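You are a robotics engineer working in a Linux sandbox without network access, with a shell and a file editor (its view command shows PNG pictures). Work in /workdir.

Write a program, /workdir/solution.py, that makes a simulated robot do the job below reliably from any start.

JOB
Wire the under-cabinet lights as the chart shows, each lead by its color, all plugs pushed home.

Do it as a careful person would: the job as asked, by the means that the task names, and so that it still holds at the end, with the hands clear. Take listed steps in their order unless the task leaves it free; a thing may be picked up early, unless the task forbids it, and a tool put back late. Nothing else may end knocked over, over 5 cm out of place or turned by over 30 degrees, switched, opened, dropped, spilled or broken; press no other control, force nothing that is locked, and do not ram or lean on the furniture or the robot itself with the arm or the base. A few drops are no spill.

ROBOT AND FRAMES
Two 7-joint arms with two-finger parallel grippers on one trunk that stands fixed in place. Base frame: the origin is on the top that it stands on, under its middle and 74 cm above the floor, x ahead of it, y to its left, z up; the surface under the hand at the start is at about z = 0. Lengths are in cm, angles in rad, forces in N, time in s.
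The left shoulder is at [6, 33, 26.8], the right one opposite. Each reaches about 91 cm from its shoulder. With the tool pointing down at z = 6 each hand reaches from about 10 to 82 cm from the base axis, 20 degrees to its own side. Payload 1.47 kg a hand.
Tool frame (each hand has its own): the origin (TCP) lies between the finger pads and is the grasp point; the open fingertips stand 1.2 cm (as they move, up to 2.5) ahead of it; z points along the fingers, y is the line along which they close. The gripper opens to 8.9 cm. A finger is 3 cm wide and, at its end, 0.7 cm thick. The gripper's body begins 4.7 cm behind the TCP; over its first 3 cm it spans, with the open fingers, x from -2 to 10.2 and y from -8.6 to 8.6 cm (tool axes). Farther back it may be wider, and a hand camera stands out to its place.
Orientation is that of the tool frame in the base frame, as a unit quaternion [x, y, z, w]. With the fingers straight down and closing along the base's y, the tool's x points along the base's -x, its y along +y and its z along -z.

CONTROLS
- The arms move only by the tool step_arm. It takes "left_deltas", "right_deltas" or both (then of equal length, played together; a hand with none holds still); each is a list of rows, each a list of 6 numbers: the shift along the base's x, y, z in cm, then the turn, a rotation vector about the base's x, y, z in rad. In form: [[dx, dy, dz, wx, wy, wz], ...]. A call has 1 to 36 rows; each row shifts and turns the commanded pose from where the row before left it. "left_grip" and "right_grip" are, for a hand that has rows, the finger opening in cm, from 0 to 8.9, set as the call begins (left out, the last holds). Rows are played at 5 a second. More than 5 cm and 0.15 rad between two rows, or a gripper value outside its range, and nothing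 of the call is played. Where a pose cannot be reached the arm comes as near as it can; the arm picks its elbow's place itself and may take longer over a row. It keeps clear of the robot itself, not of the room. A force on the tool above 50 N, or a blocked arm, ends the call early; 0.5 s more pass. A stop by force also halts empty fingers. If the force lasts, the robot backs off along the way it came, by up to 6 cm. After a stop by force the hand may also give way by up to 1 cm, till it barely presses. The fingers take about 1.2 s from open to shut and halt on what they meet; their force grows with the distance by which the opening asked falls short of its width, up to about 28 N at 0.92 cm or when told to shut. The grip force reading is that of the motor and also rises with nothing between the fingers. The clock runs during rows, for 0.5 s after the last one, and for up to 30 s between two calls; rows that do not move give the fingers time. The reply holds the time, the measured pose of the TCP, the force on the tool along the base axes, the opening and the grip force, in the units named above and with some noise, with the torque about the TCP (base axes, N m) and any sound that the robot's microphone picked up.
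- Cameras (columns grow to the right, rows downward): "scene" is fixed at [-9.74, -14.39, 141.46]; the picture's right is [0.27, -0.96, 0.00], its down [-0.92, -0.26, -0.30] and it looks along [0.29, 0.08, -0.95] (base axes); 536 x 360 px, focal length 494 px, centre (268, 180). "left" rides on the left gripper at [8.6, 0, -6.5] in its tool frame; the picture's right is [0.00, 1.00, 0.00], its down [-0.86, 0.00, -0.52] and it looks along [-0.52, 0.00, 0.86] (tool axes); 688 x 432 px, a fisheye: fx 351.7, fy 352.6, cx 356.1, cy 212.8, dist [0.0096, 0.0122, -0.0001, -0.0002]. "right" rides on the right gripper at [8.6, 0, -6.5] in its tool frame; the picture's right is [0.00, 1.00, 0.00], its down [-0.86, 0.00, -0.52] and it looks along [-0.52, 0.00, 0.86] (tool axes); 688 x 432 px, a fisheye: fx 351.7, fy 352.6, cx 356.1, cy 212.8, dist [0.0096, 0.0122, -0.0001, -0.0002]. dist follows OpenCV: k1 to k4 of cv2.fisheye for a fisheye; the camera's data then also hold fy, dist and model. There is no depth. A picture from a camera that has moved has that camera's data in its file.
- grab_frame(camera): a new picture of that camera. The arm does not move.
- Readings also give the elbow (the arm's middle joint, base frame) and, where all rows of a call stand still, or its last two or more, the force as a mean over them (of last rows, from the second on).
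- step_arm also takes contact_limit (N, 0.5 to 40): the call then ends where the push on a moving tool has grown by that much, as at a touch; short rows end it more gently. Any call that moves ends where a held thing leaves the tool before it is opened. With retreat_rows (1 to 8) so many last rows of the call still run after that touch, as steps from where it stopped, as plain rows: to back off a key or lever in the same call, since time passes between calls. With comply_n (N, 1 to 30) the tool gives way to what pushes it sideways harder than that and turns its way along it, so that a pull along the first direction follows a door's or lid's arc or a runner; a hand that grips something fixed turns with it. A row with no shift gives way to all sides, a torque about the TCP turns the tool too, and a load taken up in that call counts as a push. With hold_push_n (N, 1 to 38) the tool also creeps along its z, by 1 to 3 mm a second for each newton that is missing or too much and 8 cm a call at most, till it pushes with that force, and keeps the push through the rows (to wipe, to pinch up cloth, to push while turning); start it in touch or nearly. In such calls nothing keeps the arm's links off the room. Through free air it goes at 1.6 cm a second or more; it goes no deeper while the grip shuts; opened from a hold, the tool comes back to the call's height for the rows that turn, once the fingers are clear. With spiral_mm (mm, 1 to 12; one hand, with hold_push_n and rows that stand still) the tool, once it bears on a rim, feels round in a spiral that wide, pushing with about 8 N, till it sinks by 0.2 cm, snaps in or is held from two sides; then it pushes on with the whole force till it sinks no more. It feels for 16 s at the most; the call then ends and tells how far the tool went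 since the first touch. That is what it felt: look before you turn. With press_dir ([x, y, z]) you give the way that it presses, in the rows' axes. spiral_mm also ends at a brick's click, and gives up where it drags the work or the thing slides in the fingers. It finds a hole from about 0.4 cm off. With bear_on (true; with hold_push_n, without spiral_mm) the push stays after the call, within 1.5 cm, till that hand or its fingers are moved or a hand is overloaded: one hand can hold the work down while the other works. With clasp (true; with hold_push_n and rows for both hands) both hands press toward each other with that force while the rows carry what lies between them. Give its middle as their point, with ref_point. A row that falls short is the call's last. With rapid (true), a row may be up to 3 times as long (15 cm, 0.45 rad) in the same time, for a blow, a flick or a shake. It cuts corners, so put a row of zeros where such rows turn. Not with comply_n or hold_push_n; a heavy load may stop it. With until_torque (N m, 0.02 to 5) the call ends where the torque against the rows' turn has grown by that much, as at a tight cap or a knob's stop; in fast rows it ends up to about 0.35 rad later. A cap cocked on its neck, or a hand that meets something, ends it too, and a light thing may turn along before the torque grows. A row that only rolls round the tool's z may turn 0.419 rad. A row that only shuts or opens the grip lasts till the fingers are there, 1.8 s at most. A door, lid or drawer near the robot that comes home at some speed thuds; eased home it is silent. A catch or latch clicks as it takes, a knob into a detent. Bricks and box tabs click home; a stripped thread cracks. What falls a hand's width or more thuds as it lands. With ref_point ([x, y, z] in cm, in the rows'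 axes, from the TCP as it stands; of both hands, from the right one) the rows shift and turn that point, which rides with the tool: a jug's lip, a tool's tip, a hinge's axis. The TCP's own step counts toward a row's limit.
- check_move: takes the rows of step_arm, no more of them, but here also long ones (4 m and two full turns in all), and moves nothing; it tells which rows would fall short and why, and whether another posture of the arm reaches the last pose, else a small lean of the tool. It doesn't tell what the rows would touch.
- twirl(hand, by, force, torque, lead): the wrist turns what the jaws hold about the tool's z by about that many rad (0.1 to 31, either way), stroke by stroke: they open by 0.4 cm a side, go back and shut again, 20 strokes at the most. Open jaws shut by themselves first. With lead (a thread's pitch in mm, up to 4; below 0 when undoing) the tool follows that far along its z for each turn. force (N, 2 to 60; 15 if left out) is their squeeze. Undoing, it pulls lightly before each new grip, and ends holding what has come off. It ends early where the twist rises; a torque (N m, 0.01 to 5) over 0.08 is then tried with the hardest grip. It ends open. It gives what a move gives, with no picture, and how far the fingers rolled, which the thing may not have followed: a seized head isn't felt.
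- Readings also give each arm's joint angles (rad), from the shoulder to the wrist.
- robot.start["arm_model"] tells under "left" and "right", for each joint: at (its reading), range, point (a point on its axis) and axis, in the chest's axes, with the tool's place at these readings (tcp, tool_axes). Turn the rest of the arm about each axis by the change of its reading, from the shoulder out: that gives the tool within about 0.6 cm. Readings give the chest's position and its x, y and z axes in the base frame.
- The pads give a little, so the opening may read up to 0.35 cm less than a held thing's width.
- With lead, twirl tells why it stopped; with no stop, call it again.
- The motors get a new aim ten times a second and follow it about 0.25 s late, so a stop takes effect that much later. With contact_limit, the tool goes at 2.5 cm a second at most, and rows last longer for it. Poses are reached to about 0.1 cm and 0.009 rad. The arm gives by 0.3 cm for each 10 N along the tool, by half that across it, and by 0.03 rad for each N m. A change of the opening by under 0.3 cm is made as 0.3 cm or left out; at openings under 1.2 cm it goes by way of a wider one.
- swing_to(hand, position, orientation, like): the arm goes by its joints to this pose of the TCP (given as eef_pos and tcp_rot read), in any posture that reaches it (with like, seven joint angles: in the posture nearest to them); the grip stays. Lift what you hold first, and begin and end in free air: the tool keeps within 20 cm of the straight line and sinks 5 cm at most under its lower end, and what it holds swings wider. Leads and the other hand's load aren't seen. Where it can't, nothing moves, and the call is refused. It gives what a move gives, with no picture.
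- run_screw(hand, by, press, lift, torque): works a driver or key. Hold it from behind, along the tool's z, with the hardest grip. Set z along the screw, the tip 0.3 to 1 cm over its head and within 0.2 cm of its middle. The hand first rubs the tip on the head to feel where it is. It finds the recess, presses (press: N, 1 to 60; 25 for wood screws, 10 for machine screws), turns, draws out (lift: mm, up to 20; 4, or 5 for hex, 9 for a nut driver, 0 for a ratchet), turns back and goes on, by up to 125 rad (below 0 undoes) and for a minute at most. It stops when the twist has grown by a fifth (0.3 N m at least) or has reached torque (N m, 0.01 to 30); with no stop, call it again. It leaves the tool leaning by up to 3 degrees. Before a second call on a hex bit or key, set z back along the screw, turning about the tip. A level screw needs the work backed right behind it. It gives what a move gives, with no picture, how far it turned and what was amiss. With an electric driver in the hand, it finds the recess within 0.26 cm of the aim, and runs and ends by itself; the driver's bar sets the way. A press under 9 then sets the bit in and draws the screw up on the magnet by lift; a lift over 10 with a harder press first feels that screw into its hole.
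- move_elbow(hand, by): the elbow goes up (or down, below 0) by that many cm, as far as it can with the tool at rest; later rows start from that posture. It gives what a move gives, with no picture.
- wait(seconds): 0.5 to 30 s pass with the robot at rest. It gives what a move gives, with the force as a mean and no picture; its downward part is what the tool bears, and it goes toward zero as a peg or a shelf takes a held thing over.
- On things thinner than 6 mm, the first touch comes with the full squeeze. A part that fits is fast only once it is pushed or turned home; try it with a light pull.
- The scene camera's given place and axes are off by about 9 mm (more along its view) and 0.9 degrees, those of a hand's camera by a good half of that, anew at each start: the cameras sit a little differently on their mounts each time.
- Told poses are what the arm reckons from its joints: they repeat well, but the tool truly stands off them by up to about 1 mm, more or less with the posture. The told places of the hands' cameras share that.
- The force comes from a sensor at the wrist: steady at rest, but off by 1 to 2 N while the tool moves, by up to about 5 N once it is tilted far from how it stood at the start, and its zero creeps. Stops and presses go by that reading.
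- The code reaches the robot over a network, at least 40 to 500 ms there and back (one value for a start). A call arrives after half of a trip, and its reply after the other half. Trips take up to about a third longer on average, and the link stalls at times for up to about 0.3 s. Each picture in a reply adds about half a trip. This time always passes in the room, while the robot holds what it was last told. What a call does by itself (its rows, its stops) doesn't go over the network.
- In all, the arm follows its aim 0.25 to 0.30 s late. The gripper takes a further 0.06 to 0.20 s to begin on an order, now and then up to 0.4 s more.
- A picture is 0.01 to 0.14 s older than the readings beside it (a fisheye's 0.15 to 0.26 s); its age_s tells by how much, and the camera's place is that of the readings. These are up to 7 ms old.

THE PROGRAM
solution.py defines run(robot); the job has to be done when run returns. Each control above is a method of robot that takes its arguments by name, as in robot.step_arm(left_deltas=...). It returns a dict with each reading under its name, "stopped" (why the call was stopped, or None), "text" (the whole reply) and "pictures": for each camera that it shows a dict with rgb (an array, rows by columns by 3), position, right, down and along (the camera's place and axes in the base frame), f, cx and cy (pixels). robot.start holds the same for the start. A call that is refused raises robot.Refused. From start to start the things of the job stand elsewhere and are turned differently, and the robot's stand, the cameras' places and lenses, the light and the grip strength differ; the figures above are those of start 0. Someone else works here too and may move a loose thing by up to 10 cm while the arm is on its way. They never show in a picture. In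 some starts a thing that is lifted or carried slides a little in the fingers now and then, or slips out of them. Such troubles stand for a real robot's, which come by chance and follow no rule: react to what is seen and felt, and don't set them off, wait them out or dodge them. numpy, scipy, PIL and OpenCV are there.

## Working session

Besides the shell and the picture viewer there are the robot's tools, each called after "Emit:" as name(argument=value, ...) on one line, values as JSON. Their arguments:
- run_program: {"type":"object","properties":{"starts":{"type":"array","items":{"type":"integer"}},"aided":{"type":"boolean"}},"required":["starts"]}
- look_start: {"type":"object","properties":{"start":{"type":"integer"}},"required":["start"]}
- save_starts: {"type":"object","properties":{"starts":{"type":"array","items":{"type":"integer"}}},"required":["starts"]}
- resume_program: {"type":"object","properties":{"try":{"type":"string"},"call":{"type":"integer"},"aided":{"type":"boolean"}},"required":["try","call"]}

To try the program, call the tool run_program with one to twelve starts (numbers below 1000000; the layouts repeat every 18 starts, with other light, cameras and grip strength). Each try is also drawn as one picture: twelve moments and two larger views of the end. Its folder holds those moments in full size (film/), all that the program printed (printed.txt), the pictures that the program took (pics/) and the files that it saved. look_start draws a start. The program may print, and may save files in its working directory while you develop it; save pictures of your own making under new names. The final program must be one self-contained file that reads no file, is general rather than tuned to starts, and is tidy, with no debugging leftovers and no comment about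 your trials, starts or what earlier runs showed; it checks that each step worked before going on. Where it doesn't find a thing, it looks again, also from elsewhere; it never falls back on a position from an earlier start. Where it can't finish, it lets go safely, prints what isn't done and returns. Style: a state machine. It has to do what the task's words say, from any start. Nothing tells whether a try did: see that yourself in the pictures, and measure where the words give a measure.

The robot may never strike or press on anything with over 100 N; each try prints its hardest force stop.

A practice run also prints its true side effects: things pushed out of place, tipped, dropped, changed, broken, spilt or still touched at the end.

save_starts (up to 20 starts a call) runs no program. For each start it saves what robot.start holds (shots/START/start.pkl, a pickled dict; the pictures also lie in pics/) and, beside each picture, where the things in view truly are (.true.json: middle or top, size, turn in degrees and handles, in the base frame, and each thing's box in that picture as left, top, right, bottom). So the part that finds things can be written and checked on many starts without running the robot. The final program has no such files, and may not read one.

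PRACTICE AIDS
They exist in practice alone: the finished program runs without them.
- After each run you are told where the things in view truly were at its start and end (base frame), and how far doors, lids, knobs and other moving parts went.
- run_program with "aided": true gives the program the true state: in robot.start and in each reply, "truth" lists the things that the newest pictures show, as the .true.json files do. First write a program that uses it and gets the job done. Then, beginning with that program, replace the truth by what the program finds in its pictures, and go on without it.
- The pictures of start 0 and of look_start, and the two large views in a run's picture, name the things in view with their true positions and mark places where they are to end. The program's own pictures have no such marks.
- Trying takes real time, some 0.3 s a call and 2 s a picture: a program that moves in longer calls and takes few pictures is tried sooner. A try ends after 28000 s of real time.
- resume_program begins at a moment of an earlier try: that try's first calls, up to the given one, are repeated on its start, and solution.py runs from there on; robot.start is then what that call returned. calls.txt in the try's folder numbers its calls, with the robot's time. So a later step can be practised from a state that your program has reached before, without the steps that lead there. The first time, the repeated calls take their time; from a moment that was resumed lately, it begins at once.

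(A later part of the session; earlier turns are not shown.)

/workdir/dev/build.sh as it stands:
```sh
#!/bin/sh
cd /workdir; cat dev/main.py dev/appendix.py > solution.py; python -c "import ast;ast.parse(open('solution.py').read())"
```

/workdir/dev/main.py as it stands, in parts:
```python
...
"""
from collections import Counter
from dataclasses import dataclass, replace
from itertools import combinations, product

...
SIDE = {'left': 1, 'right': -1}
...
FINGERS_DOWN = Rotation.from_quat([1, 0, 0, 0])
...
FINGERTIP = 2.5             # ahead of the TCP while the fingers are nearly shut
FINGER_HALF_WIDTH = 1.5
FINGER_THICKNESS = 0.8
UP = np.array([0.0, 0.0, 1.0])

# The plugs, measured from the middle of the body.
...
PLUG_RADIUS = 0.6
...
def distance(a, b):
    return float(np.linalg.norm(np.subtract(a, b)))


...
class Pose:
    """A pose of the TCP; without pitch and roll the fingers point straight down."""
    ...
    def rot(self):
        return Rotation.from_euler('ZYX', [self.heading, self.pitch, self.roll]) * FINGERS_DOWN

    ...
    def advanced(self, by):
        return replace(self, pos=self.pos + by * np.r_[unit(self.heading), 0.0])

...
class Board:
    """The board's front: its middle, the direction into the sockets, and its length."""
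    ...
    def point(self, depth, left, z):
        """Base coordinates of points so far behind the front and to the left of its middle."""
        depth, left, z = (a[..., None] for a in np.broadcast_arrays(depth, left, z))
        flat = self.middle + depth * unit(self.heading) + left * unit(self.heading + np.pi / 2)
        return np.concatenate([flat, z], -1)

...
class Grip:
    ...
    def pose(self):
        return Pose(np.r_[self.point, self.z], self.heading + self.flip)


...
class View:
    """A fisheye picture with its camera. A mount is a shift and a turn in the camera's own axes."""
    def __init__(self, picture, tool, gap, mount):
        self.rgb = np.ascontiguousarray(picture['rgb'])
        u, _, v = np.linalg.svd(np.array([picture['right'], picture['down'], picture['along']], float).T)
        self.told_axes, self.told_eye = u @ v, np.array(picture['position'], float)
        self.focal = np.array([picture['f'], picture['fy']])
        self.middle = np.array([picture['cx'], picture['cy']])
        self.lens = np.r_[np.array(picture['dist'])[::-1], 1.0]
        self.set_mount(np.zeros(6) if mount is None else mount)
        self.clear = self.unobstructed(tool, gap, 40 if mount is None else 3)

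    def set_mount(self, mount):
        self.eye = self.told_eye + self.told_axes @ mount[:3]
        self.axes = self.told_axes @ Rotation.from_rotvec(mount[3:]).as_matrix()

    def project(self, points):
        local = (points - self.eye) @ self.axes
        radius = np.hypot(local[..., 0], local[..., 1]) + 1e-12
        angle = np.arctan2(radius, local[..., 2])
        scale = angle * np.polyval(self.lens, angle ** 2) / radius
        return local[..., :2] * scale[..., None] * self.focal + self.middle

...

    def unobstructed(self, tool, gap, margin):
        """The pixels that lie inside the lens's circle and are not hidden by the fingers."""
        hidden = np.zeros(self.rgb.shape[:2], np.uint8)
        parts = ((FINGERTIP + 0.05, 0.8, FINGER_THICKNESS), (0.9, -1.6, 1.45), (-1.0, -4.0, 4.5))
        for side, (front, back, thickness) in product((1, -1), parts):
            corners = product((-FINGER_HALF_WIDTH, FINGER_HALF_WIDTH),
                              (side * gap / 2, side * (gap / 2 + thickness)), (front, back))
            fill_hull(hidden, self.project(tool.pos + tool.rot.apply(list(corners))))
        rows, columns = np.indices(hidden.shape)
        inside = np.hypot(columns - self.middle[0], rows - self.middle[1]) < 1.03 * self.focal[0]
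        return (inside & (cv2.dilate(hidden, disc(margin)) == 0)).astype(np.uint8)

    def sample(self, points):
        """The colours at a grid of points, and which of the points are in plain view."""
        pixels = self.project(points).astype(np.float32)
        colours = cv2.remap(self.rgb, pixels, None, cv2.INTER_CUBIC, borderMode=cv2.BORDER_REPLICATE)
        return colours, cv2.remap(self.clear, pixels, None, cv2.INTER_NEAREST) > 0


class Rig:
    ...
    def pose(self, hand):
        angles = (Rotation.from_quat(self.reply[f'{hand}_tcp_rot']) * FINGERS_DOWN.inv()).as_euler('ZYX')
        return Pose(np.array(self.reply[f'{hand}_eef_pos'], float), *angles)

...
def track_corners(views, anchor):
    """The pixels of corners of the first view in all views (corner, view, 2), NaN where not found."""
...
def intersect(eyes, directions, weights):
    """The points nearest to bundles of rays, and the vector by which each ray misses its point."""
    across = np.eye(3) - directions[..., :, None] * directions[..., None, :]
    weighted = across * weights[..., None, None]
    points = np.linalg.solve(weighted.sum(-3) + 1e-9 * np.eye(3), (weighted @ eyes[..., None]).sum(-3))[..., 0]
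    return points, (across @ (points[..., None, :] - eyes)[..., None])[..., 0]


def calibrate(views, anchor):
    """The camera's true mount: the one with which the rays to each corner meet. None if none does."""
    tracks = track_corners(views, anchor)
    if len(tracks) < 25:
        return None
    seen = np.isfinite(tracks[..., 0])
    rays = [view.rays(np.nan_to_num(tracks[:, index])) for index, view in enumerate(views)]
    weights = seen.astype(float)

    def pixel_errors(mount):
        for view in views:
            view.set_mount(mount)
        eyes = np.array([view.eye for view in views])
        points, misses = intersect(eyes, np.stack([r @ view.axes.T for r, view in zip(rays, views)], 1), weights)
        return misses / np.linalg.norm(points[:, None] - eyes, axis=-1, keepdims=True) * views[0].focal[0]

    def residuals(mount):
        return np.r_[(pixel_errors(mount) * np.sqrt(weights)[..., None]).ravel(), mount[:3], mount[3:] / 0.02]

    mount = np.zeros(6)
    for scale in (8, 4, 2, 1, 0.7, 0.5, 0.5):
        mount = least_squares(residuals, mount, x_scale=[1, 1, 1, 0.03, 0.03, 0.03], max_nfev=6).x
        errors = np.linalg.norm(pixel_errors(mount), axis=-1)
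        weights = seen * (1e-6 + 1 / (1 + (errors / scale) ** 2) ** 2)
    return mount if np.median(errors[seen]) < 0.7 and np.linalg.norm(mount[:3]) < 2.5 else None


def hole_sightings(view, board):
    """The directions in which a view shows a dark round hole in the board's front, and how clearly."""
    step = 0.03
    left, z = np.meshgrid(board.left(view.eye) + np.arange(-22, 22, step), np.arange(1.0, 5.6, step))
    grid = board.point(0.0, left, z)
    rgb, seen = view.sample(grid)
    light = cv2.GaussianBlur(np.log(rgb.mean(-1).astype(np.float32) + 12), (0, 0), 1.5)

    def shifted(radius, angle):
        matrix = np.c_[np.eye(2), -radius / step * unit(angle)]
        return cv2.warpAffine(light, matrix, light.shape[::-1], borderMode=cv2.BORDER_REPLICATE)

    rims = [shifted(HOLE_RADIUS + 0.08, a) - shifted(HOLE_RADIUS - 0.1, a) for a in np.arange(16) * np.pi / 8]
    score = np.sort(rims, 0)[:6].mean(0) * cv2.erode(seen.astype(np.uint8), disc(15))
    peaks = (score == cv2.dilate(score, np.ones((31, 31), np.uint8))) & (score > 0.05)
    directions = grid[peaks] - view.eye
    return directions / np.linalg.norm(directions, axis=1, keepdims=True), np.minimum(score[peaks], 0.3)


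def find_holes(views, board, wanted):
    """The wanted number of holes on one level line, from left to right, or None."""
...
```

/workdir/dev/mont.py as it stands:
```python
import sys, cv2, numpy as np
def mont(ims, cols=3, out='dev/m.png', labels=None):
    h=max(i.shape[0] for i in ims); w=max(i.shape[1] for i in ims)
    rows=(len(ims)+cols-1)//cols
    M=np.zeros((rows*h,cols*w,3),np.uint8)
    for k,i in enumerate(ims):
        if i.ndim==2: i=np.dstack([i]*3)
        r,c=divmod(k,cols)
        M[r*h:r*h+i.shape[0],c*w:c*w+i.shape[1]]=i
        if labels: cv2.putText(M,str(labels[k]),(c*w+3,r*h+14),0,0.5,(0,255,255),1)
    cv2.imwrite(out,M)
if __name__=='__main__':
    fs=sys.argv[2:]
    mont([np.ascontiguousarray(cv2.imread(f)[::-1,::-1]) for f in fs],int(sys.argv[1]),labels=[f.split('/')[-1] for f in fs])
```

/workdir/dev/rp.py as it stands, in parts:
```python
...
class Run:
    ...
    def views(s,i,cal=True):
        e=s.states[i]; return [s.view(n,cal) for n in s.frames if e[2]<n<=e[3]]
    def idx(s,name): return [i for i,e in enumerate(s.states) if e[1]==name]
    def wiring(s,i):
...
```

```bash
cd /workdir; python - <<'E'
src=open('dev/main.py').read()
a=src.index("def calibrate(views, anchor):"); b=src.index("def hole_sightings")
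src=src[:a]+'''def fingertip_corners(views):
    """The outer front corners of the fingertips: where they are in the first view's scene, and their pixels."""
    view = copy(views[0])
    view.rgb = np.minimum(np.sort([other.rgb for other in views], axis=0)[-2], 110)    # only the fingers stay dark
    span = np.arange(-0.45, 0.45, 0.01)

    def on_front(y, z):
        local = np.stack(np.broadcast_arrays(FINGER_HALF_WIDTH, y, z), -1)
        return view.tool.pos + local @ view.tool.rot.as_matrix().T

    def edge(y, z):
        slope = np.gradient(cv2.GaussianBlur(view.sample(on_front(y, z))[0].mean(-1), (0, 0), 2).mean(0))
        return np.average(span, weights=np.clip(slope - slope.max() / 2, 1e-9, None))

    corners, pixels = [], []
    for side in (1, -1):
        y, z = side * (view.gap / 2 + OPEN_TIP_CORNER[0]), OPEN_TIP_CORNER[1]
        found_y = y + side * edge(y + side * span, z - np.linspace(0.5, 1.2, 20)[:, None])
        found_z = z + edge(found_y - side * np.linspace(0.12, 0.42, 12)[:, None], z + span)
        corners.append(on_front(y, z))
        pixels.append(view.project(on_front(found_y, found_z)))
    return np.array(corners), np.array(pixels)


def calibrate(views, anchor):
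    """The camera's true mount, or None.

    With the true mount the rays to each corner in the scene meet, and the wide open fingertips show where they are.
    """
    tracks = track_corners(views, anchor)
    if len(tracks) < 20:
        return None
    seen = np.isfinite(tracks[..., 0])
    rays = [view.rays(np.nan_to_num(tracks[:, index])) for index, view in enumerate(views)]
    weights, tips = seen.astype(float), None

    def pixel_errors(mount):
        for view in views:
            view.set_mount(mount)
        eyes = np.array([view.eye for view in views])
        points, misses = intersect(eyes, np.stack([r @ view.axes.T for r, view in zip(rays, views)], 1), weights)
        return misses / np.linalg.norm(points[:, None] - eyes, axis=-1, keepdims=True) * views[0].focal[0]

    def residuals(mount):
        scene = pixel_errors(mount) * np.sqrt(weights)[..., None]
        fingers = [] if tips is None else 4 * (views[0].project(tips[0]) - tips[1]).ravel()
        return np.r_[scene.ravel(), fingers, mount[:3], mount[3:] / 0.02]

    mount = np.zeros(6)
    for scale in (8, 4, 2, 1, 0.8, 0.7, 0.6, 0.6):
        mount = least_squares(residuals, mount, x_scale=[1, 1, 1, 0.03, 0.03, 0.03], max_nfev=6).x
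        errors = np.linalg.norm(pixel_errors(mount), axis=-1)
        weights = seen * (1e-6 + 1 / (1 + (errors / scale) ** 2) ** 2)
        if scale <= 1:
            tips = fingertip_corners(views)
    return mount if np.median(errors[seen]) < 0.9 and np.linalg.norm(mount[:3]) < 2.5 else None


'''+src[b:]
src=src.replace("from collections import Counter\n","from collections import Counter\nfrom copy import copy\n")
src=src.replace("FINGER_THICKNESS = 0.8\n","FINGER_THICKNESS = 0.8\nOPEN_TIP_CORNER = (0.75, 1.02)      # of a wide open finger: how far outside its pad, and ahead of the TCP\n")
src=src.replace("""        self.clear = self.unobstructed(tool, gap, 40 if mount is None else 3)""","""        self.tool, self.gap = tool, gap
        self.clear = self.unobstructed(40 if mount is None else 3)""")
src=src.replace("def unobstructed(self, tool, gap, margin):","def unobstructed(self, margin):")
src=src.replace("(side * gap / 2, side * (gap / 2 + thickness)), (front, back))","(side * self.gap / 2, side * (self.gap / 2 + thickness)), (front, back))")
src=src.replace("self.project(tool.pos + tool.rot.apply(list(corners)))","self.project(self.tool.pos + self.tool.rot.apply(list(corners)))")
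src=src.replace("((FINGERTIP + 0.05, 0.8, FINGER_THICKNESS), (0.9, -1.6, 1.45), (-1.0, -4.0, 4.5))","((FINGERTIP, 0.8, FINGER_THICKNESS), (0.9, -1.6, 1.45), (-1.6, -4.0, 4.0))")
open('dev/main.py','w').write(src)
E
cat > dev/held1.py <<'E'
import sys; sys.path.insert(0,'dev')
from held0 import *
np.set_printoptions(precision=3)
main.OPEN_TIP_CORNER=(0.72,2.27)
CAL={}
def recal(r,d):
    if d not in CAL:
        A=r.views(2,False); b=Board(**r.states[1][5]['board'])
        CAL[d]={h:calibrate([v for v in A if v.hand==h],b.point(0.,SIDE[h]*18,3.)) for h in SIDE}
        print(d,CAL[d],)
    r.mounts=CAL[d]
if __name__=='__main__':
    for d in ('009_start3','009_start0'): recal(Run(d),d)
    out=[]
    for d in ('010_start3','010_start0'):
        r=Run(d); recal(r,d)
        H=find_holes(r.views(4),r.wiring(3).board,10); print(H.mean(0),H.std(0))
        for i in r.idx('carry'):
            V=r.views(i)
            if not V: continue
            w=r.wiring(i); v=V[0]; pose=v.tool
            nom=pose.advanced(-w.grip.along).pos-(w.grip.z-PLUG_RADIUS)*UP
            T=min((t for t in v.truth if t['name']==w.plug.colour+' plug'),key=lambda t:distance(t['centre'],nom))
            v.truth=None
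            out.append((d,i,w.plug.colour,v,pose.rot.inv().apply(nom-pose.pos),pose.rot.inv().apply(np.array(T['centre'])-pose.pos),np.radians(90-T['tilt'])))
    pickle.dump(out,open('dev/held.pkl','wb'))
    F=pickle.load(open('dev/fix1.pkl','rb')); main.OPEN_TIP_CORNER=(0.75,1.02)
    for s,yc,xf in ((3,2,43),(6,-8,43),(10,-3,38),(5,12,43)):
        log=pickle.load(open(f'runs/004_start{s}/log.pkl','rb'))
        for h in SIDE:
            E=[e for e in log if e['name'].startswith('cal') and e['hand']==h]
            V=[View(e['pic'],Pose(e['pos'],*(Rotation.from_quat(e['quat'])*FINGERS_DOWN.inv()).as_euler('ZYX')),e['gap'],None) for e in E]
            m=calibrate(V,np.array([xf,yc+20*SIDE[h],3.])); print(s,h,m,(m-F[s,h])[:3],np.degrees((m-F[s,h])[3:]))
E
python dev/held1.py
```

```text
009_start3 {'left': array([ 0.104,  0.035,  0.38 , -0.009,  0.007,  0.005]), 'right': array([-0.533,  0.299,  0.436, -0.008, -0.013, -0.   ])}
009_start0 {'left': array([-0.163, -0.064, -0.094,  0.006,  0.003,  0.003]), 'right': array([0.415, 0.566, 0.373, 0.   , 0.01 , 0.006])}
010_start3 {'left': array([ 0.12 ,  0.03 ,  0.381, -0.008,  0.006,  0.005]), 'right': array([-0.525,  0.264,  0.466, -0.009, -0.013, -0.   ])}
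[42.351  1.501  3.23 ] [ 0.027 19.6    0.035]
010_start0 {'left': array([-0.089, -0.021, -0.059,  0.008,  0.001,  0.003]), 'right': array([ 0.47 ,  0.53 ,  0.403, -0.001,  0.008,  0.009])}
[42.376 -8.446  3.262] [ 0.045 19.575  0.026]
3 left [ 0.019  0.179  0.396 -0.005  0.011  0.004] [-0.092  0.119  0.124] [ 0.195  0.148 -0.026]
3 right [-0.508  0.303  0.581 -0.009 -0.013  0.005] [0.056 0.023 0.109] [ 0.032 -0.083  0.061]
6 left [-0.234 -0.774  1.312  0.003  0.004 -0.008] [-0.082  0.024  0.038] [ 0.031  0.136 -0.287]
6 right [-0.178  0.762  0.255 -0.    -0.008 -0.005] [-0.064  0.044  0.102] [ 0.073  0.108 -0.057]
10 left [ 0.039 -0.055 -1.442 -0.005  0.012 -0.009] [-0.046 -0.032 -0.083] [-0.06   0.076  0.177]
10 right [ 0.516 -0.619 -0.489 -0.004  0.004  0.001] [ 0.078 -0.09  -0.024] [-0.126 -0.129  0.107]
5 left [-0.305 -0.257 -0.035 -0.01  -0.003  0.01 ] [-0.038 -0.024 -0.053] [-0.029  0.056  0.272]
5 right [ 0.217  0.605  0.607  0.004  0.004 -0.01 ] [0.049 0.012 0.05 ] [-0.001 -0.075  0.224]
```

```bash
cd /workdir; cat > dev/held2.py <<'E'
import sys; sys.path.insert(0,'dev')
from rp import *
np.set_printoptions(precision=2)
def outline(gap,P):
    rolled = gap > 1.45
    h=lambda b: 0.8-abs(b) if rolled else P['h']
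    F,S=np.array([1.,0,0]),np.array([0,1.,0])
    pts=[]
    for s in (1,-1):
        pts+=[((P['a'],s*b,-h(b)),F,1) for b in (.34,.42)]
        pts+=[((-P['c'],s*b,h(b)),-F,1) for b in (.40,.46)]
        pts+=[((1.3,s*.06,P['r']),-F,2),((P['t'],s*.05,-.13),F,1)]
        pts+=[((a,s*P['r'],0),s*S,.5) for a in (1.6,1.85)]
        pts+=[((1.05,s*P['w'],z),s*S,1) for z in (-.2,.1)]
    return [np.array(x) for x in zip(*pts)]
def score(v,img,poses,O):
    pts,nrm,wt=O
    x,y,z,p=(poses[:,i,None,None] for i in range(4))
    q=np.stack([pts-.05*nrm,pts+.05*nrm])
    a,b,c=q[...,0],q[...,1],q[...,2]
    L=np.stack(np.broadcast_arrays(x+a*np.cos(p)+c*np.sin(p),y+b,z+a*np.sin(p)-c*np.cos(p)),-1)
    px=v.project(v.tool.pos+L@v.tool.rot.as_matrix().T).astype(np.float32)
    col=cv2.remap(img,px.reshape(len(poses),-1,2),None,cv2.INTER_LINEAR).reshape(len(poses),2,-1,3)
    return (np.linalg.norm(col[:,0]-col[:,1],axis=-1)**P0['pw']*wt).sum(1)/wt.sum()
def fit(v,nom,P):
    img=cv2.GaussianBlur(np.sqrt(v.rgb.astype(np.float32)),(0,0),.7)
    O=outline(v.gap,P)
    eye=v.tool.rot.inv().apply(v.eye-v.tool.pos); ray=(nom-eye)*[1,0,1]; ray/=np.linalg.norm(ray); acr=np.array([ray[2],0,-ray[0]])
    B=np.array([[*acr,0],[0,1,0,0],[*ray,0],[0,0,0,1]])
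    best=np.zeros(4)
    for grid in ([np.arange(-1.2,1.2,.05),[-.06,.06],np.arange(-1.2,.9,.3),np.arange(-.45,.6,.075)],
                 [np.arange(-.06,.061,.02),np.arange(-.09,.1,.03),np.arange(-.4,.41,.08),np.arange(-.09,.1,.02)],
                 [np.arange(-.03,.031,.01),np.arange(-.02,.021,.02),np.arange(-.2,.21,.04),np.arange(-.05,.051,.01)]):
        G=best+np.stack(np.meshgrid(*grid),-1).reshape(-1,4)
        s=score(v,img,np.r_[nom,0]+G@B,O); best=G[s.argmax()]
    return np.r_[nom,0]+best@B,s.max(),B
P0=dict(h=.54,a=1.24,c=1.24,r=.275,t=2.26,w=.62,pw=.7)
if __name__=='__main__':
    D=pickle.load(open('dev/held.pkl','rb')); E=[]
    for d,i,c,v,nom,tr,ph in D:
        t=time.time(); f,s,B=fit(v,nom,P0); e=f-np.r_[tr,ph]; E.append(B@e)
        if ph==0 or i<160: print(d[-1],i,v.hand[0],c[:3],'true',tr-nom,round(np.degrees(ph)),'err across,y,ray',(B@e)[:3],'pitch',round(np.degrees(e[3])),'s',round(s,2),round(time.time()-t,2))
    E=np.array(E); fl=np.array([x[6]==0 for x in D]); print(E[fl].mean(0),E[fl].std(0),E[~fl].mean(0),E[~fl].std(0))
E
python dev/held2.py
```

```text
3 8 r gre true [ 0.08  0.02 -0.1 ] 0 err across,y,ray [-0.03  0.01 -0.17] pitch 3 s 2.81 0.09
3 13 r gre true [ 0.01  0.04 -0.02] 0 err across,y,ray [-0.04 -0.03 -0.24] pitch 4 s 2.81 0.06
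3 18 r blu true [ 0.04  0.05 -0.07] 0 err across,y,ray [-0.01  0.01 -0.26] pitch 4 s 2.77 0.06
3 23 l yel true [ 0.07 -0.03  0.05] 0 err across,y,ray [-0.02 -0.03 -0.21] pitch 3 s 2.83 0.06
3 28 r gre true [ 0.06  0.01 -0.09] 0 err across,y,ray [-0.03  0.05 -0.11] pitch 4 s 2.74 0.06
3 33 r gre true [-0.01 -0.03 -0.  ] 0 err across,y,ray [-0.03  0.06 -0.19] pitch 4 s 2.66 0.06
3 38 l red true [ 0.02 -0.07  0.01] 0 err across,y,ray [ 0.02 -0.02 -0.23] pitch 3 s 3.27 0.06
3 43 l bla true [-0.06 -0.05 -0.05] 0 err across,y,ray [ 0.01  0.02 -0.32] pitch 3 s 3.4 0.06
3 48 l bla true [ 0.18  0.03 -0.  ] -3 err across,y,ray [-0.02 -0.09 -0.22] pitch 3 s 3.95 0.06
3 53 l yel true [ 0.18 -0.04 -0.01] 0 err across,y,ray [-0.   -0.02 -0.21] pitch 3 s 2.49 0.06
3 58 r blu true [ 0.11  0.05 -0.13] 0 err across,y,ray [-0.06  0.   -0.21] pitch 3 s 2.7 0.06
3 63 r red true [ 0.03  0.   -0.1 ] 0 err across,y,ray [-0.02  0.09 -0.23] pitch 3 s 2.71 0.08
3 68 l blu true [ 0.05  0.05 -0.2 ] 12 err across,y,ray [-0.04 -0.11 -0.46] pitch 2 s 2.65 0.06
3 116 l blu true [-0.04  0.04 -0.45] 24 err across,y,ray [ 0.01 -0.09 -0.63] pitch 1 s 2.48 0.06
3 121 l blu true [-0.01 -0.   -0.39] 18 err across,y,ray [ 0.02 -0.06 -0.54] pitch 1 s 2.57 0.06
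3 126 l blu true [ 0.04  0.02 -0.33] 14 err across,y,ray [-0.02 -0.05 -0.47] pitch 3 s 2.48 0.06
3 131 l blu true [ 0.12 -0.03 -0.31] 7 err across,y,ray [ 0.04  0.   -0.27] pitch 3 s 2.74 0.06
3 136 l blu true [-0.01 -0.   -0.24] 11 err across,y,ray [-0.03 -0.03 -0.43] pitch 2 s 2.63 0.06
3 141 l blu true [ 0.2  -0.03 -0.27] 15 err across,y,ray [-0.01  0.   -0.53] pitch 2 s 2.51 0.06
3 143 l blu true [ 0.14  0.01 -0.29] 13 err across,y,ray [ 0.03 -0.07 -0.51] pitch 1 s 2.5 0.06
3 149 l blu true [ 0.12 -0.   -0.54] 11 err across,y,ray [ 0.02 -0.06 -0.54] pitch 1 s 2.61 0.06
3 154 l blu true [ 0.06 -0.02 -0.3 ] 13 err across,y,ray [-0.    0.01 -0.47] pitch 2 s 2.72 0.06
3 159 l blu true [ 0.11 -0.03 -0.4 ] 11 err across,y,ray [-0.02 -0.03 -0.35] pitch 4 s 2.44 0.06
0 8 r gre true [0.1  0.08 0.05] 0 err across,y,ray [-0.08 -0.02 -0.35] pitch 3 s 3.17 0.06
0 13 r gre true [ 0.1   0.05 -0.01] 0 err across,y,ray [-0.01 -0.02 -0.23] pitch 3 s 3.23 0.06
0 18 l yel true [ 0.07 -0.02 -0.05] 0 err across,y,ray [-0.03  0.08 -0.16] pitch 4 s 2.8 0.06
0 23 r blu true [0.15 0.09 0.05] 0 err across,y,ray [-0.02 -0.03 -0.28] pitch 3 s 3.23 0.06
0 28 l yel true [ 0.05 -0.02 -0.01] 0 err across,y,ray [-0.09  0.04 -0.22] pitch 3 s 2.36 0.06
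0 33 l bla true [ 0.06  0.05 -0.09] 0 err across,y,ray [-0.05  0.01 -0.13] pitch 3 s 3.8 0.06
0 38 r blu true [ 0.25  0.14 -0.06] 0 err across,y,ray [-0.14 -0.08 -0.09] pitch 3 s 3.24 0.06
0 43 r red true [ 0.25  0.14 -0.03] 0 err across,y,ray [-0.06 -0.08 -0.27] pitch 3 s 3.39 0.06
0 48 l bla true [ 0.21  0.03 -0.07] 0 err across,y,ray [-0.12  0.01 -0.23] pitch 3 s 3.76 0.06
0 53 r red true [ 0.15  0.1  -0.12] 0 err across,y,ray [-0.05 -0.06 -0.11] pitch 3 s 3.15 0.06
[-0.04 -0.   -0.21  0.05] [0.04 0.05 0.07 0.01] [ 0.02 -0.04 -0.32  0.05] [0.18 0.03 0.63 0.06]
```

```bash
cd /workdir; cat > dev/held3.py <<'E'
import sys; sys.path.insert(0,'dev')
from held2 import *
from scipy.optimize import minimize
D=pickle.load(open('dev/held.pkl','rb'))
IM=[cv2.GaussianBlur(np.sqrt(x[3].rgb.astype(np.float32)),(0,0),.7) for x in D]
G=np.stack(np.meshgrid(np.arange(-.16,.161,.016),np.arange(-.12,.121,.02),[0],[0]),-1).reshape(-1,4)
keys=['h','a','c','r','t','w']
def tot(p):
    P=dict(zip(keys,p)); s=0
    for x,img in zip(D,IM):
        s+=score(x[3],img,np.r_[x[5],x[6]]+G,outline(1.25,P)).max()*(1.6 if x[6]==0 else 1)
    return -s/len(D)+20*(P['a']-P['c'])**2*0
x0=np.array([P0[k] for k in keys])
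r=minimize(tot,x0,method='Nelder-Mead',options=dict(maxfev=250,initial_simplex=np.r_[[x0],x0+.04*np.eye(6)])); P=dict(zip(keys,r.x.round(3).tolist())); print(P,tot(x0),r.fun)
E=[]
for d,i,c,v,nom,tr,ph in D:
    f,s,B=fit(v,nom,P); e=f-np.r_[tr,ph]; E.append(B@e)
    if abs(E[-1][2])>.2 or abs(e[3])>.05: print(d[-1],i,v.hand[0],c[:3],'true',tr-nom,round(np.degrees(ph)),'err across,y,ray',(B@e)[:3],'pitch',round(np.degrees(e[3])),'s',round(s,2))
E=np.array(E); fl=np.array([x[6]==0 for x in D]); print(np.median(E[fl],0),E[fl].std(0),np.median(E[~fl],0),E[~fl].std(0))
E
python dev/held3.py
```

```text
{'h': 0.516, 'a': 1.262, 'c': 1.435, 'r': 0.24, 't': 2.26, 'w': 0.605} -2.923047007843853 -3.5921415615492864
3 201 l blu true [ 0.39 -0.05 -2.8 ] 5 err across,y,ray [1.05 0.02 2.94] pitch 22 s 1.79
[ 0.01 -0.01 -0.07  0.  ] [0.04 0.05 0.07 0.01] [ 0.06 -0.06 -0.03  0.01] [0.17 0.03 0.49 0.06]
```

```bash
cd /workdir; ls; ls dev; wc -l dev/*.py; sed -n 1,330p dev/main.py
```

```text
dev
pics
runs
shots
solution.py
start0
appendix.py
base0.py
build.sh
cal1.py
cam0.py
fing.py
fix1.pkl
hands0.png
hands1.png
hands2.png
held.pkl
held0.py
held1.py
held2.py
held3.py
m.png
m1.png
m2.png
main.py
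mont.py
rp.py
scenes0.png
scenes1.png
scenes2.png
sock1.py
t1.py
   49 dev/appendix.py
   39 dev/base0.py
   99 dev/cal1.py
   16 dev/cam0.py
   32 dev/fing.py
   26 dev/held0.py
   33 dev/held1.py
   43 dev/held2.py
   19 dev/held3.py
 1107 dev/main.py
   14 dev/mont.py
   66 dev/rp.py
   37 dev/sock1.py
   26 dev/t1.py
 1606 total
"""Wire the under-cabinet lights as the chart shows.

The hands find the board, calibrate their cameras on it, read the chart and locate the sockets.
Then plug after plug is picked from the bench, checked in the fingers and pushed home. A plug that
cannot be gripped where it lies is first pulled into the open. At the end every socket is inspected.

Lengths are in cm, angles in rad, all in the base frame. The "heading" of a hand is the direction of
its x axis (the camera's side) seen from above; a plug is held with its pin along the heading.
"""
from collections import Counter
from copy import copy
from dataclasses import dataclass, replace
from itertools import combinations, product

import cv2
import numpy as np
from scipy.optimize import least_squares
from scipy.spatial import ConvexHull
from scipy.spatial.transform import Rotation

# The robot.
SIDE = {'left': 1, 'right': -1}
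OTHER_HAND = {'left': 'right', 'right': 'left'}
SHOULDER = {'left': np.array([6.0, 33.0]), 'right': np.array([6.0, -33.0])}
ELBOW_UP = [0.0, -0.5, 0.0, 2.4, 0.0, 1.2, 0.0]
FINGERS_DOWN = Rotation.from_quat([1, 0, 0, 0])
CAMERA_MOUNT = np.array([8.6, 0.0, -6.5])
CAMERA_TILT = 0.542
WRIST_LENGTH = 25.0
WRIST_RANGE = 2.6           # how far the heading may turn from the line shoulder - wrist
REACH = (19.0, 68.0)        # from the shoulder's axis, with the fingers on the bench
FINGERTIP = 2.5             # ahead of the TCP while the fingers are nearly shut
FINGER_HALF_WIDTH = 1.5
FINGER_THICKNESS = 0.8
OPEN_TIP_CORNER = (0.75, 1.02)      # of a wide open finger: how far outside its pad, and ahead of the TCP
UP = np.array([0.0, 0.0, 1.0])

# The plugs, measured from the middle of the body.
BODY_HALF = 1.3
PLUG_RADIUS = 0.6
PIN_TIP = 2.3
SLEEVE_END = -2.3
CORD_REACH = 30.0
HOLE_RADIUS = 0.33

# Handling.
OPENING = 2.2
GRIP_Z = FINGERTIP + 0.2
HIGH_GRIP_Z = FINGERTIP + 0.55   # passes over cords that lie beside the plug
CARRY_Z = 8.0
TOUCH_FORCE = 5.0
PUSH_FORCE = 24.0
MAX_ROUNDS = 60
PLUG_SCORE = 0.55           # the least match of a plug's outline; a perfect one is 1.45
CLUTTER_COST = 6.0          # for each cm2 of other things under the fingers
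PLUG_GRIPS = (              # kind, place along the plug, opening, height, cost
    ('firm', -0.6, OPENING, GRIP_Z, 0.0), ('firm', -0.6, 1.8, GRIP_Z, 0.1), ('firm', -1.0, 1.8, GRIP_Z, 0.2),
    ('firm', -1.4, 1.8, GRIP_Z, 0.4), ('firm', -0.7, 1.8, HIGH_GRIP_Z, 0.6), ('body', -2.0, 1.8, GRIP_Z, 1.2),
    ('body', 0.4, 1.8, GRIP_Z, 1.2), ('body', 1.2, 1.8, GRIP_Z, 1.25), ('body', 2.0, 1.8, GRIP_Z, 1.3),
    ('body', -1.8, 1.8, HIGH_GRIP_Z, 1.5), ('body', 1.8, 1.8, HIGH_GRIP_Z, 1.5))
CALIBRATION_VIEWS = (       # distance, turn of the hand, tilt, roll
    (30, 1.2, 0.15, 0.0), (28, 0.0, 0.3, 0.0), (27, 0.4, 0.6, 0.3), (30, 0.8, 0.15, -0.35),
    (26, 1.5, 0.65, 0.0), (30, 2.0, 0.2, 0.35), (28, 2.4, 0.6, -0.2))

# Colours: a lead's log(r/g), log(b/g) against the bench, and what an ink absorbs of r, g, b.
LEAD_CHROMA = {'yellow': (0.07, -1.2), 'red': (1.0, 0.1), 'blue': (-0.62, 0.81), 'green': (-0.93, -0.38)}
INKS = {'yellow': (0.1, 0.25, 1.0), 'red': (0.15, 1.0, 1.0), 'blue': (1.0, 0.7, 0.2),
        'green': (1.0, 0.35, 0.8), 'black': (1.0, 1.0, 1.0)}


# ---------------------------------------------------------------- geometry

def unit(angle):
    return np.array([np.cos(angle), np.sin(angle)])


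def angle_of(vector):
    return float(np.arctan2(vector[1], vector[0]))


def wrap(angle):
    return (angle + np.pi) % (2 * np.pi) - np.pi


def distance(a, b):
    return float(np.linalg.norm(np.subtract(a, b)))


def distance_to_segment(point, a, b):
    share = np.clip((point - a) @ (b - a) / max((b - a) @ (b - a), 1e-9), 0, 1)
    return distance(point, a + share * (b - a))


def rectangle(centre, heading, back, front, half_width):
    """The corners of a rectangle that lies along heading."""
    local = np.array([[back, -half_width], [front, -half_width], [front, half_width], [back, half_width]])
    return centre + local @ np.array([unit(heading), unit(heading + np.pi / 2)])


def prism(outline, low, high):
    return np.array([[*corner, z] for corner in outline for z in (low, high)])


def disc(radius):
    size = 2 * int(round(radius)) + 1
    return cv2.getStructuringElement(cv2.MORPH_ELLIPSE, (size, size))


def fill_hull(image, pixels):
    hull = cv2.convexHull(np.round(np.clip(pixels, -9000, 9000) * 16).astype(np.int32))
    return cv2.fillConvexPoly(image, hull, 1, shift=4)


@dataclass
class Pose:
    """A pose of the TCP; without pitch and roll the fingers point straight down."""
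    pos: np.ndarray
    heading: float
    pitch: float = 0.0
    roll: float = 0.0

    @property
    def rot(self):
        return Rotation.from_euler('ZYX', [self.heading, self.pitch, self.roll]) * FINGERS_DOWN

    def at_height(self, z):
        return replace(self, pos=np.r_[self.pos[:2], z])

    def advanced(self, by):
        return replace(self, pos=self.pos + by * np.r_[unit(self.heading), 0.0])

    def azimuth(self, hand):
        wrist = self.pos - self.rot.apply([0, 0, WRIST_LENGTH])
        return angle_of(wrist[:2] - SHOULDER[hand])

    def twist(self, hand):
        return wrap(self.heading - self.azimuth(hand))


def camera_on(target, away, heading, tilt, roll=0.0):
    """The pose from which a hand's camera looks at target, leaning by tilt from straight down."""
    pose = Pose(target, heading, tilt - CAMERA_TILT, roll)
    axis = np.array([-np.sin(CAMERA_TILT), 0.0, np.cos(CAMERA_TILT)])
    return replace(pose, pos=target - pose.rot.apply(CAMERA_MOUNT + away * axis))


def can_reach(hand, point, heading):
    arm = point - SHOULDER[hand]
    return REACH[0] < np.linalg.norm(arm) < REACH[1] and abs(wrap(heading - angle_of(arm))) < WRIST_RANGE


@dataclass
class Board:
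    """The board's front: its middle, the direction into the sockets, and its length."""
    middle: np.ndarray
    heading: float
    length: float

    def point(self, depth, left, z):
        """Base coordinates of points so far behind the front and to the left of its middle."""
        depth, left, z = (a[..., None] for a in np.broadcast_arrays(depth, left, z))
        flat = self.middle + depth * unit(self.heading) + left * unit(self.heading + np.pi / 2)
        return np.concatenate([flat, z], -1)

    def depth(self, point):
        return (point[..., :2] - self.middle) @ unit(self.heading)

    def left(self, point):
        return (point[..., :2] - self.middle) @ unit(self.heading + np.pi / 2)

    def outline(self):
        return rectangle(self.middle, self.heading, -0.3, 25.0, self.length / 2 + 2)


@dataclass(eq=False)
class Socket:
    pos: np.ndarray
    heading: float
    colour: str
    filled: bool = False

    def plug_centre(self):
        return self.pos[:2] - BODY_HALF * unit(self.heading)

    def plug_outline(self):
        return rectangle(self.plug_centre(), self.heading, SLEEVE_END, BODY_HALF, PLUG_RADIUS + 0.2)


@dataclass(eq=False)
class Plug:
    colour: str
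    centre: np.ndarray
    heading: float
    score: float
    map: 'BenchMap'


@dataclass
class Grip:
    """Where to take a lead: 'firm' on the plug and fit for pushing, 'body' on the plug, or 'cord'."""
    kind: str
    point: np.ndarray
    heading: float
    along: float            # from the plug's middle towards its pin
    opening: float
    z: float
    cost: float             # how poor a choice it is
    flip: float = 0.0       # pi where the hand faces against the plug

    def pose(self):
        return Pose(np.r_[self.point, self.z], self.heading + self.flip)


# ---------------------------------------------------------------- camera and arms

class View:
    """A fisheye picture with its camera. A mount is a shift and a turn in the camera's own axes."""

    def __init__(self, picture, tool, gap, mount):
        self.rgb = np.ascontiguousarray(picture['rgb'])
        u, _, v = np.linalg.svd(np.array([picture['right'], picture['down'], picture['along']], float).T)
        self.told_axes, self.told_eye = u @ v, np.array(picture['position'], float)
        self.focal = np.array([picture['f'], picture['fy']])
        self.middle = np.array([picture['cx'], picture['cy']])
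        self.lens = np.r_[np.array(picture['dist'])[::-1], 1.0]
        self.set_mount(np.zeros(6) if mount is None else mount)
        self.tool, self.gap = tool, gap
        self.clear = self.unobstructed(40 if mount is None else 3)

    def set_mount(self, mount):
        self.eye = self.told_eye + self.told_axes @ mount[:3]
        self.axes = self.told_axes @ Rotation.from_rotvec(mount[3:]).as_matrix()

    def project(self, points):
        local = (points - self.eye) @ self.axes
        radius = np.hypot(local[..., 0], local[..., 1]) + 1e-12
        angle = np.arctan2(radius, local[..., 2])
        scale = angle * np.polyval(self.lens, angle ** 2) / radius
        return local[..., :2] * scale[..., None] * self.focal + self.middle

    def rays(self, pixels):
        """The directions of pixels in the camera's own axes."""
        flat = (pixels - self.middle) / self.focal
        angle = radius = np.linalg.norm(flat, axis=-1) + 1e-12
        for _ in range(6):
            angle = radius / np.polyval(self.lens, angle ** 2)
        return np.concatenate([flat * (np.sin(angle) / radius)[..., None], np.cos(angle)[..., None]], -1)

    def unobstructed(self, margin):
        """The pixels that lie inside the lens's circle and are not hidden by the fingers."""
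        hidden = np.zeros(self.rgb.shape[:2], np.uint8)
        parts = ((FINGERTIP, 0.8, FINGER_THICKNESS), (0.9, -1.6, 1.45), (-1.6, -4.0, 4.0))
        for side, (front, back, thickness) in product((1, -1), parts):
            corners = product((-FINGER_HALF_WIDTH, FINGER_HALF_WIDTH),
                              (side * self.gap / 2, side * (self.gap / 2 + thickness)), (front, back))
            fill_hull(hidden, self.project(self.tool.pos + self.tool.rot.apply(list(corners))))
        rows, columns = np.indices(hidden.shape)
        inside = np.hypot(columns - self.middle[0], rows - self.middle[1]) < 1.03 * self.focal[0]
        return (inside & (cv2.dilate(hidden, disc(margin)) == 0)).astype(np.uint8)

    def sample(self, points):
        """The colours at a grid of points, and which of the points are in plain view."""
        pixels = self.project(points).astype(np.float32)
        colours = cv2.remap(self.rgb, pixels, None, cv2.INTER_CUBIC, borderMode=cv2.BORDER_REPLICATE)
        return colours, cv2.remap(self.clear, pixels, None, cv2.INTER_NEAREST) > 0


class Rig:
    """The robot with its latest readings."""

    def __init__(self, robot):
        self.robot = robot
        self.reply = robot.start
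        self.mounts = {}

    def pose(self, hand):
        angles = (Rotation.from_quat(self.reply[f'{hand}_tcp_rot']) * FINGERS_DOWN.inv()).as_euler('ZYX')
        return Pose(np.array(self.reply[f'{hand}_eef_pos'], float), *angles)

    def gap(self, hand):
        return self.reply[f'{hand}_finger_gap']

    def heard(self, sound):
        return sound in str(self.reply.get('heard'))

    def is_at(self, hand, goal, tolerance):
        pose = self.pose(hand)
        return distance(pose.pos, goal.pos) < tolerance and (pose.rot * goal.rot.inv()).magnitude() < tolerance / 8

    def move(self, goals, limit=None, stride=3.0, tolerance=0.3):
        """Move hands in straight lines, turning each wrist the way that stays within its range."""
        def coordinates(hand, pose):
            return np.r_[pose.pos, pose.azimuth(hand) + pose.twist(hand), pose.pitch, pose.roll]

        ends = {hand: (coordinates(hand, self.pose(hand)), coordinates(hand, goal)) for hand, goal in goals.items()}
        count = 1 + int(max(max(distance(a[:3], b[:3]) / stride, np.abs(b - a)[3:].sum() / 0.13)
                            for a, b in ends.values()))
        rows = {}
        for hand, (a, b) in ends.items():
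            poses = [Pose(c[:3], *c[3:]) for c in np.linspace(a, b, count + 1)]
            rows[hand] = [np.r_[q.pos - p.pos, (q.rot * p.rot.inv()).as_rotvec()].tolist()
                          for p, q in zip(poses, poses[1:])] + [[0.0] * 6] * 2
        options = {} if limit is None else {'contact_limit': limit}
        for first in range(0, count + 2, 36):
            self.reply = self.robot.step_arm(**{f'{hand}_deltas': rows[hand][first:first + 36] for hand in rows},
                                             **options)
            if self.reply['stopped']:
                return False
        return all(self.is_at(hand, goal, tolerance) for hand, goal in goals.items())

    def feel(self, hand, goal, stride=1.0):
        """Move one hand, stopping at a touch."""
        return self.move({hand: goal}, TOUCH_FORCE, stride)

    def settle(self, hand, goal):
        """Move one hand and take out the error that is left."""
        if self.feel(hand, goal) and not self.is_at(hand, goal, 0.08):
            self.feel(hand, goal)
        return self.is_at(hand, goal, 0.3)

    def swing(self, hand, goal):
        """Go to a pose in free air by the joints, ending with the elbow up."""
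        like = np.array(ELBOW_UP)
        like[0], like[6] = -SIDE[hand] * goal.azimuth(hand), SIDE[hand] * goal.twist(hand)
        try:
            self.reply = self.robot.swing_to(hand=hand, position=goal.pos.tolist(),
                                             orientation=goal.rot.as_quat().tolist(), like=like.tolist())
        except self.robot.Refused:
            return self.move({hand: goal}, tolerance=1.0)
        return self.is_at(hand, goal, 1.0)
```

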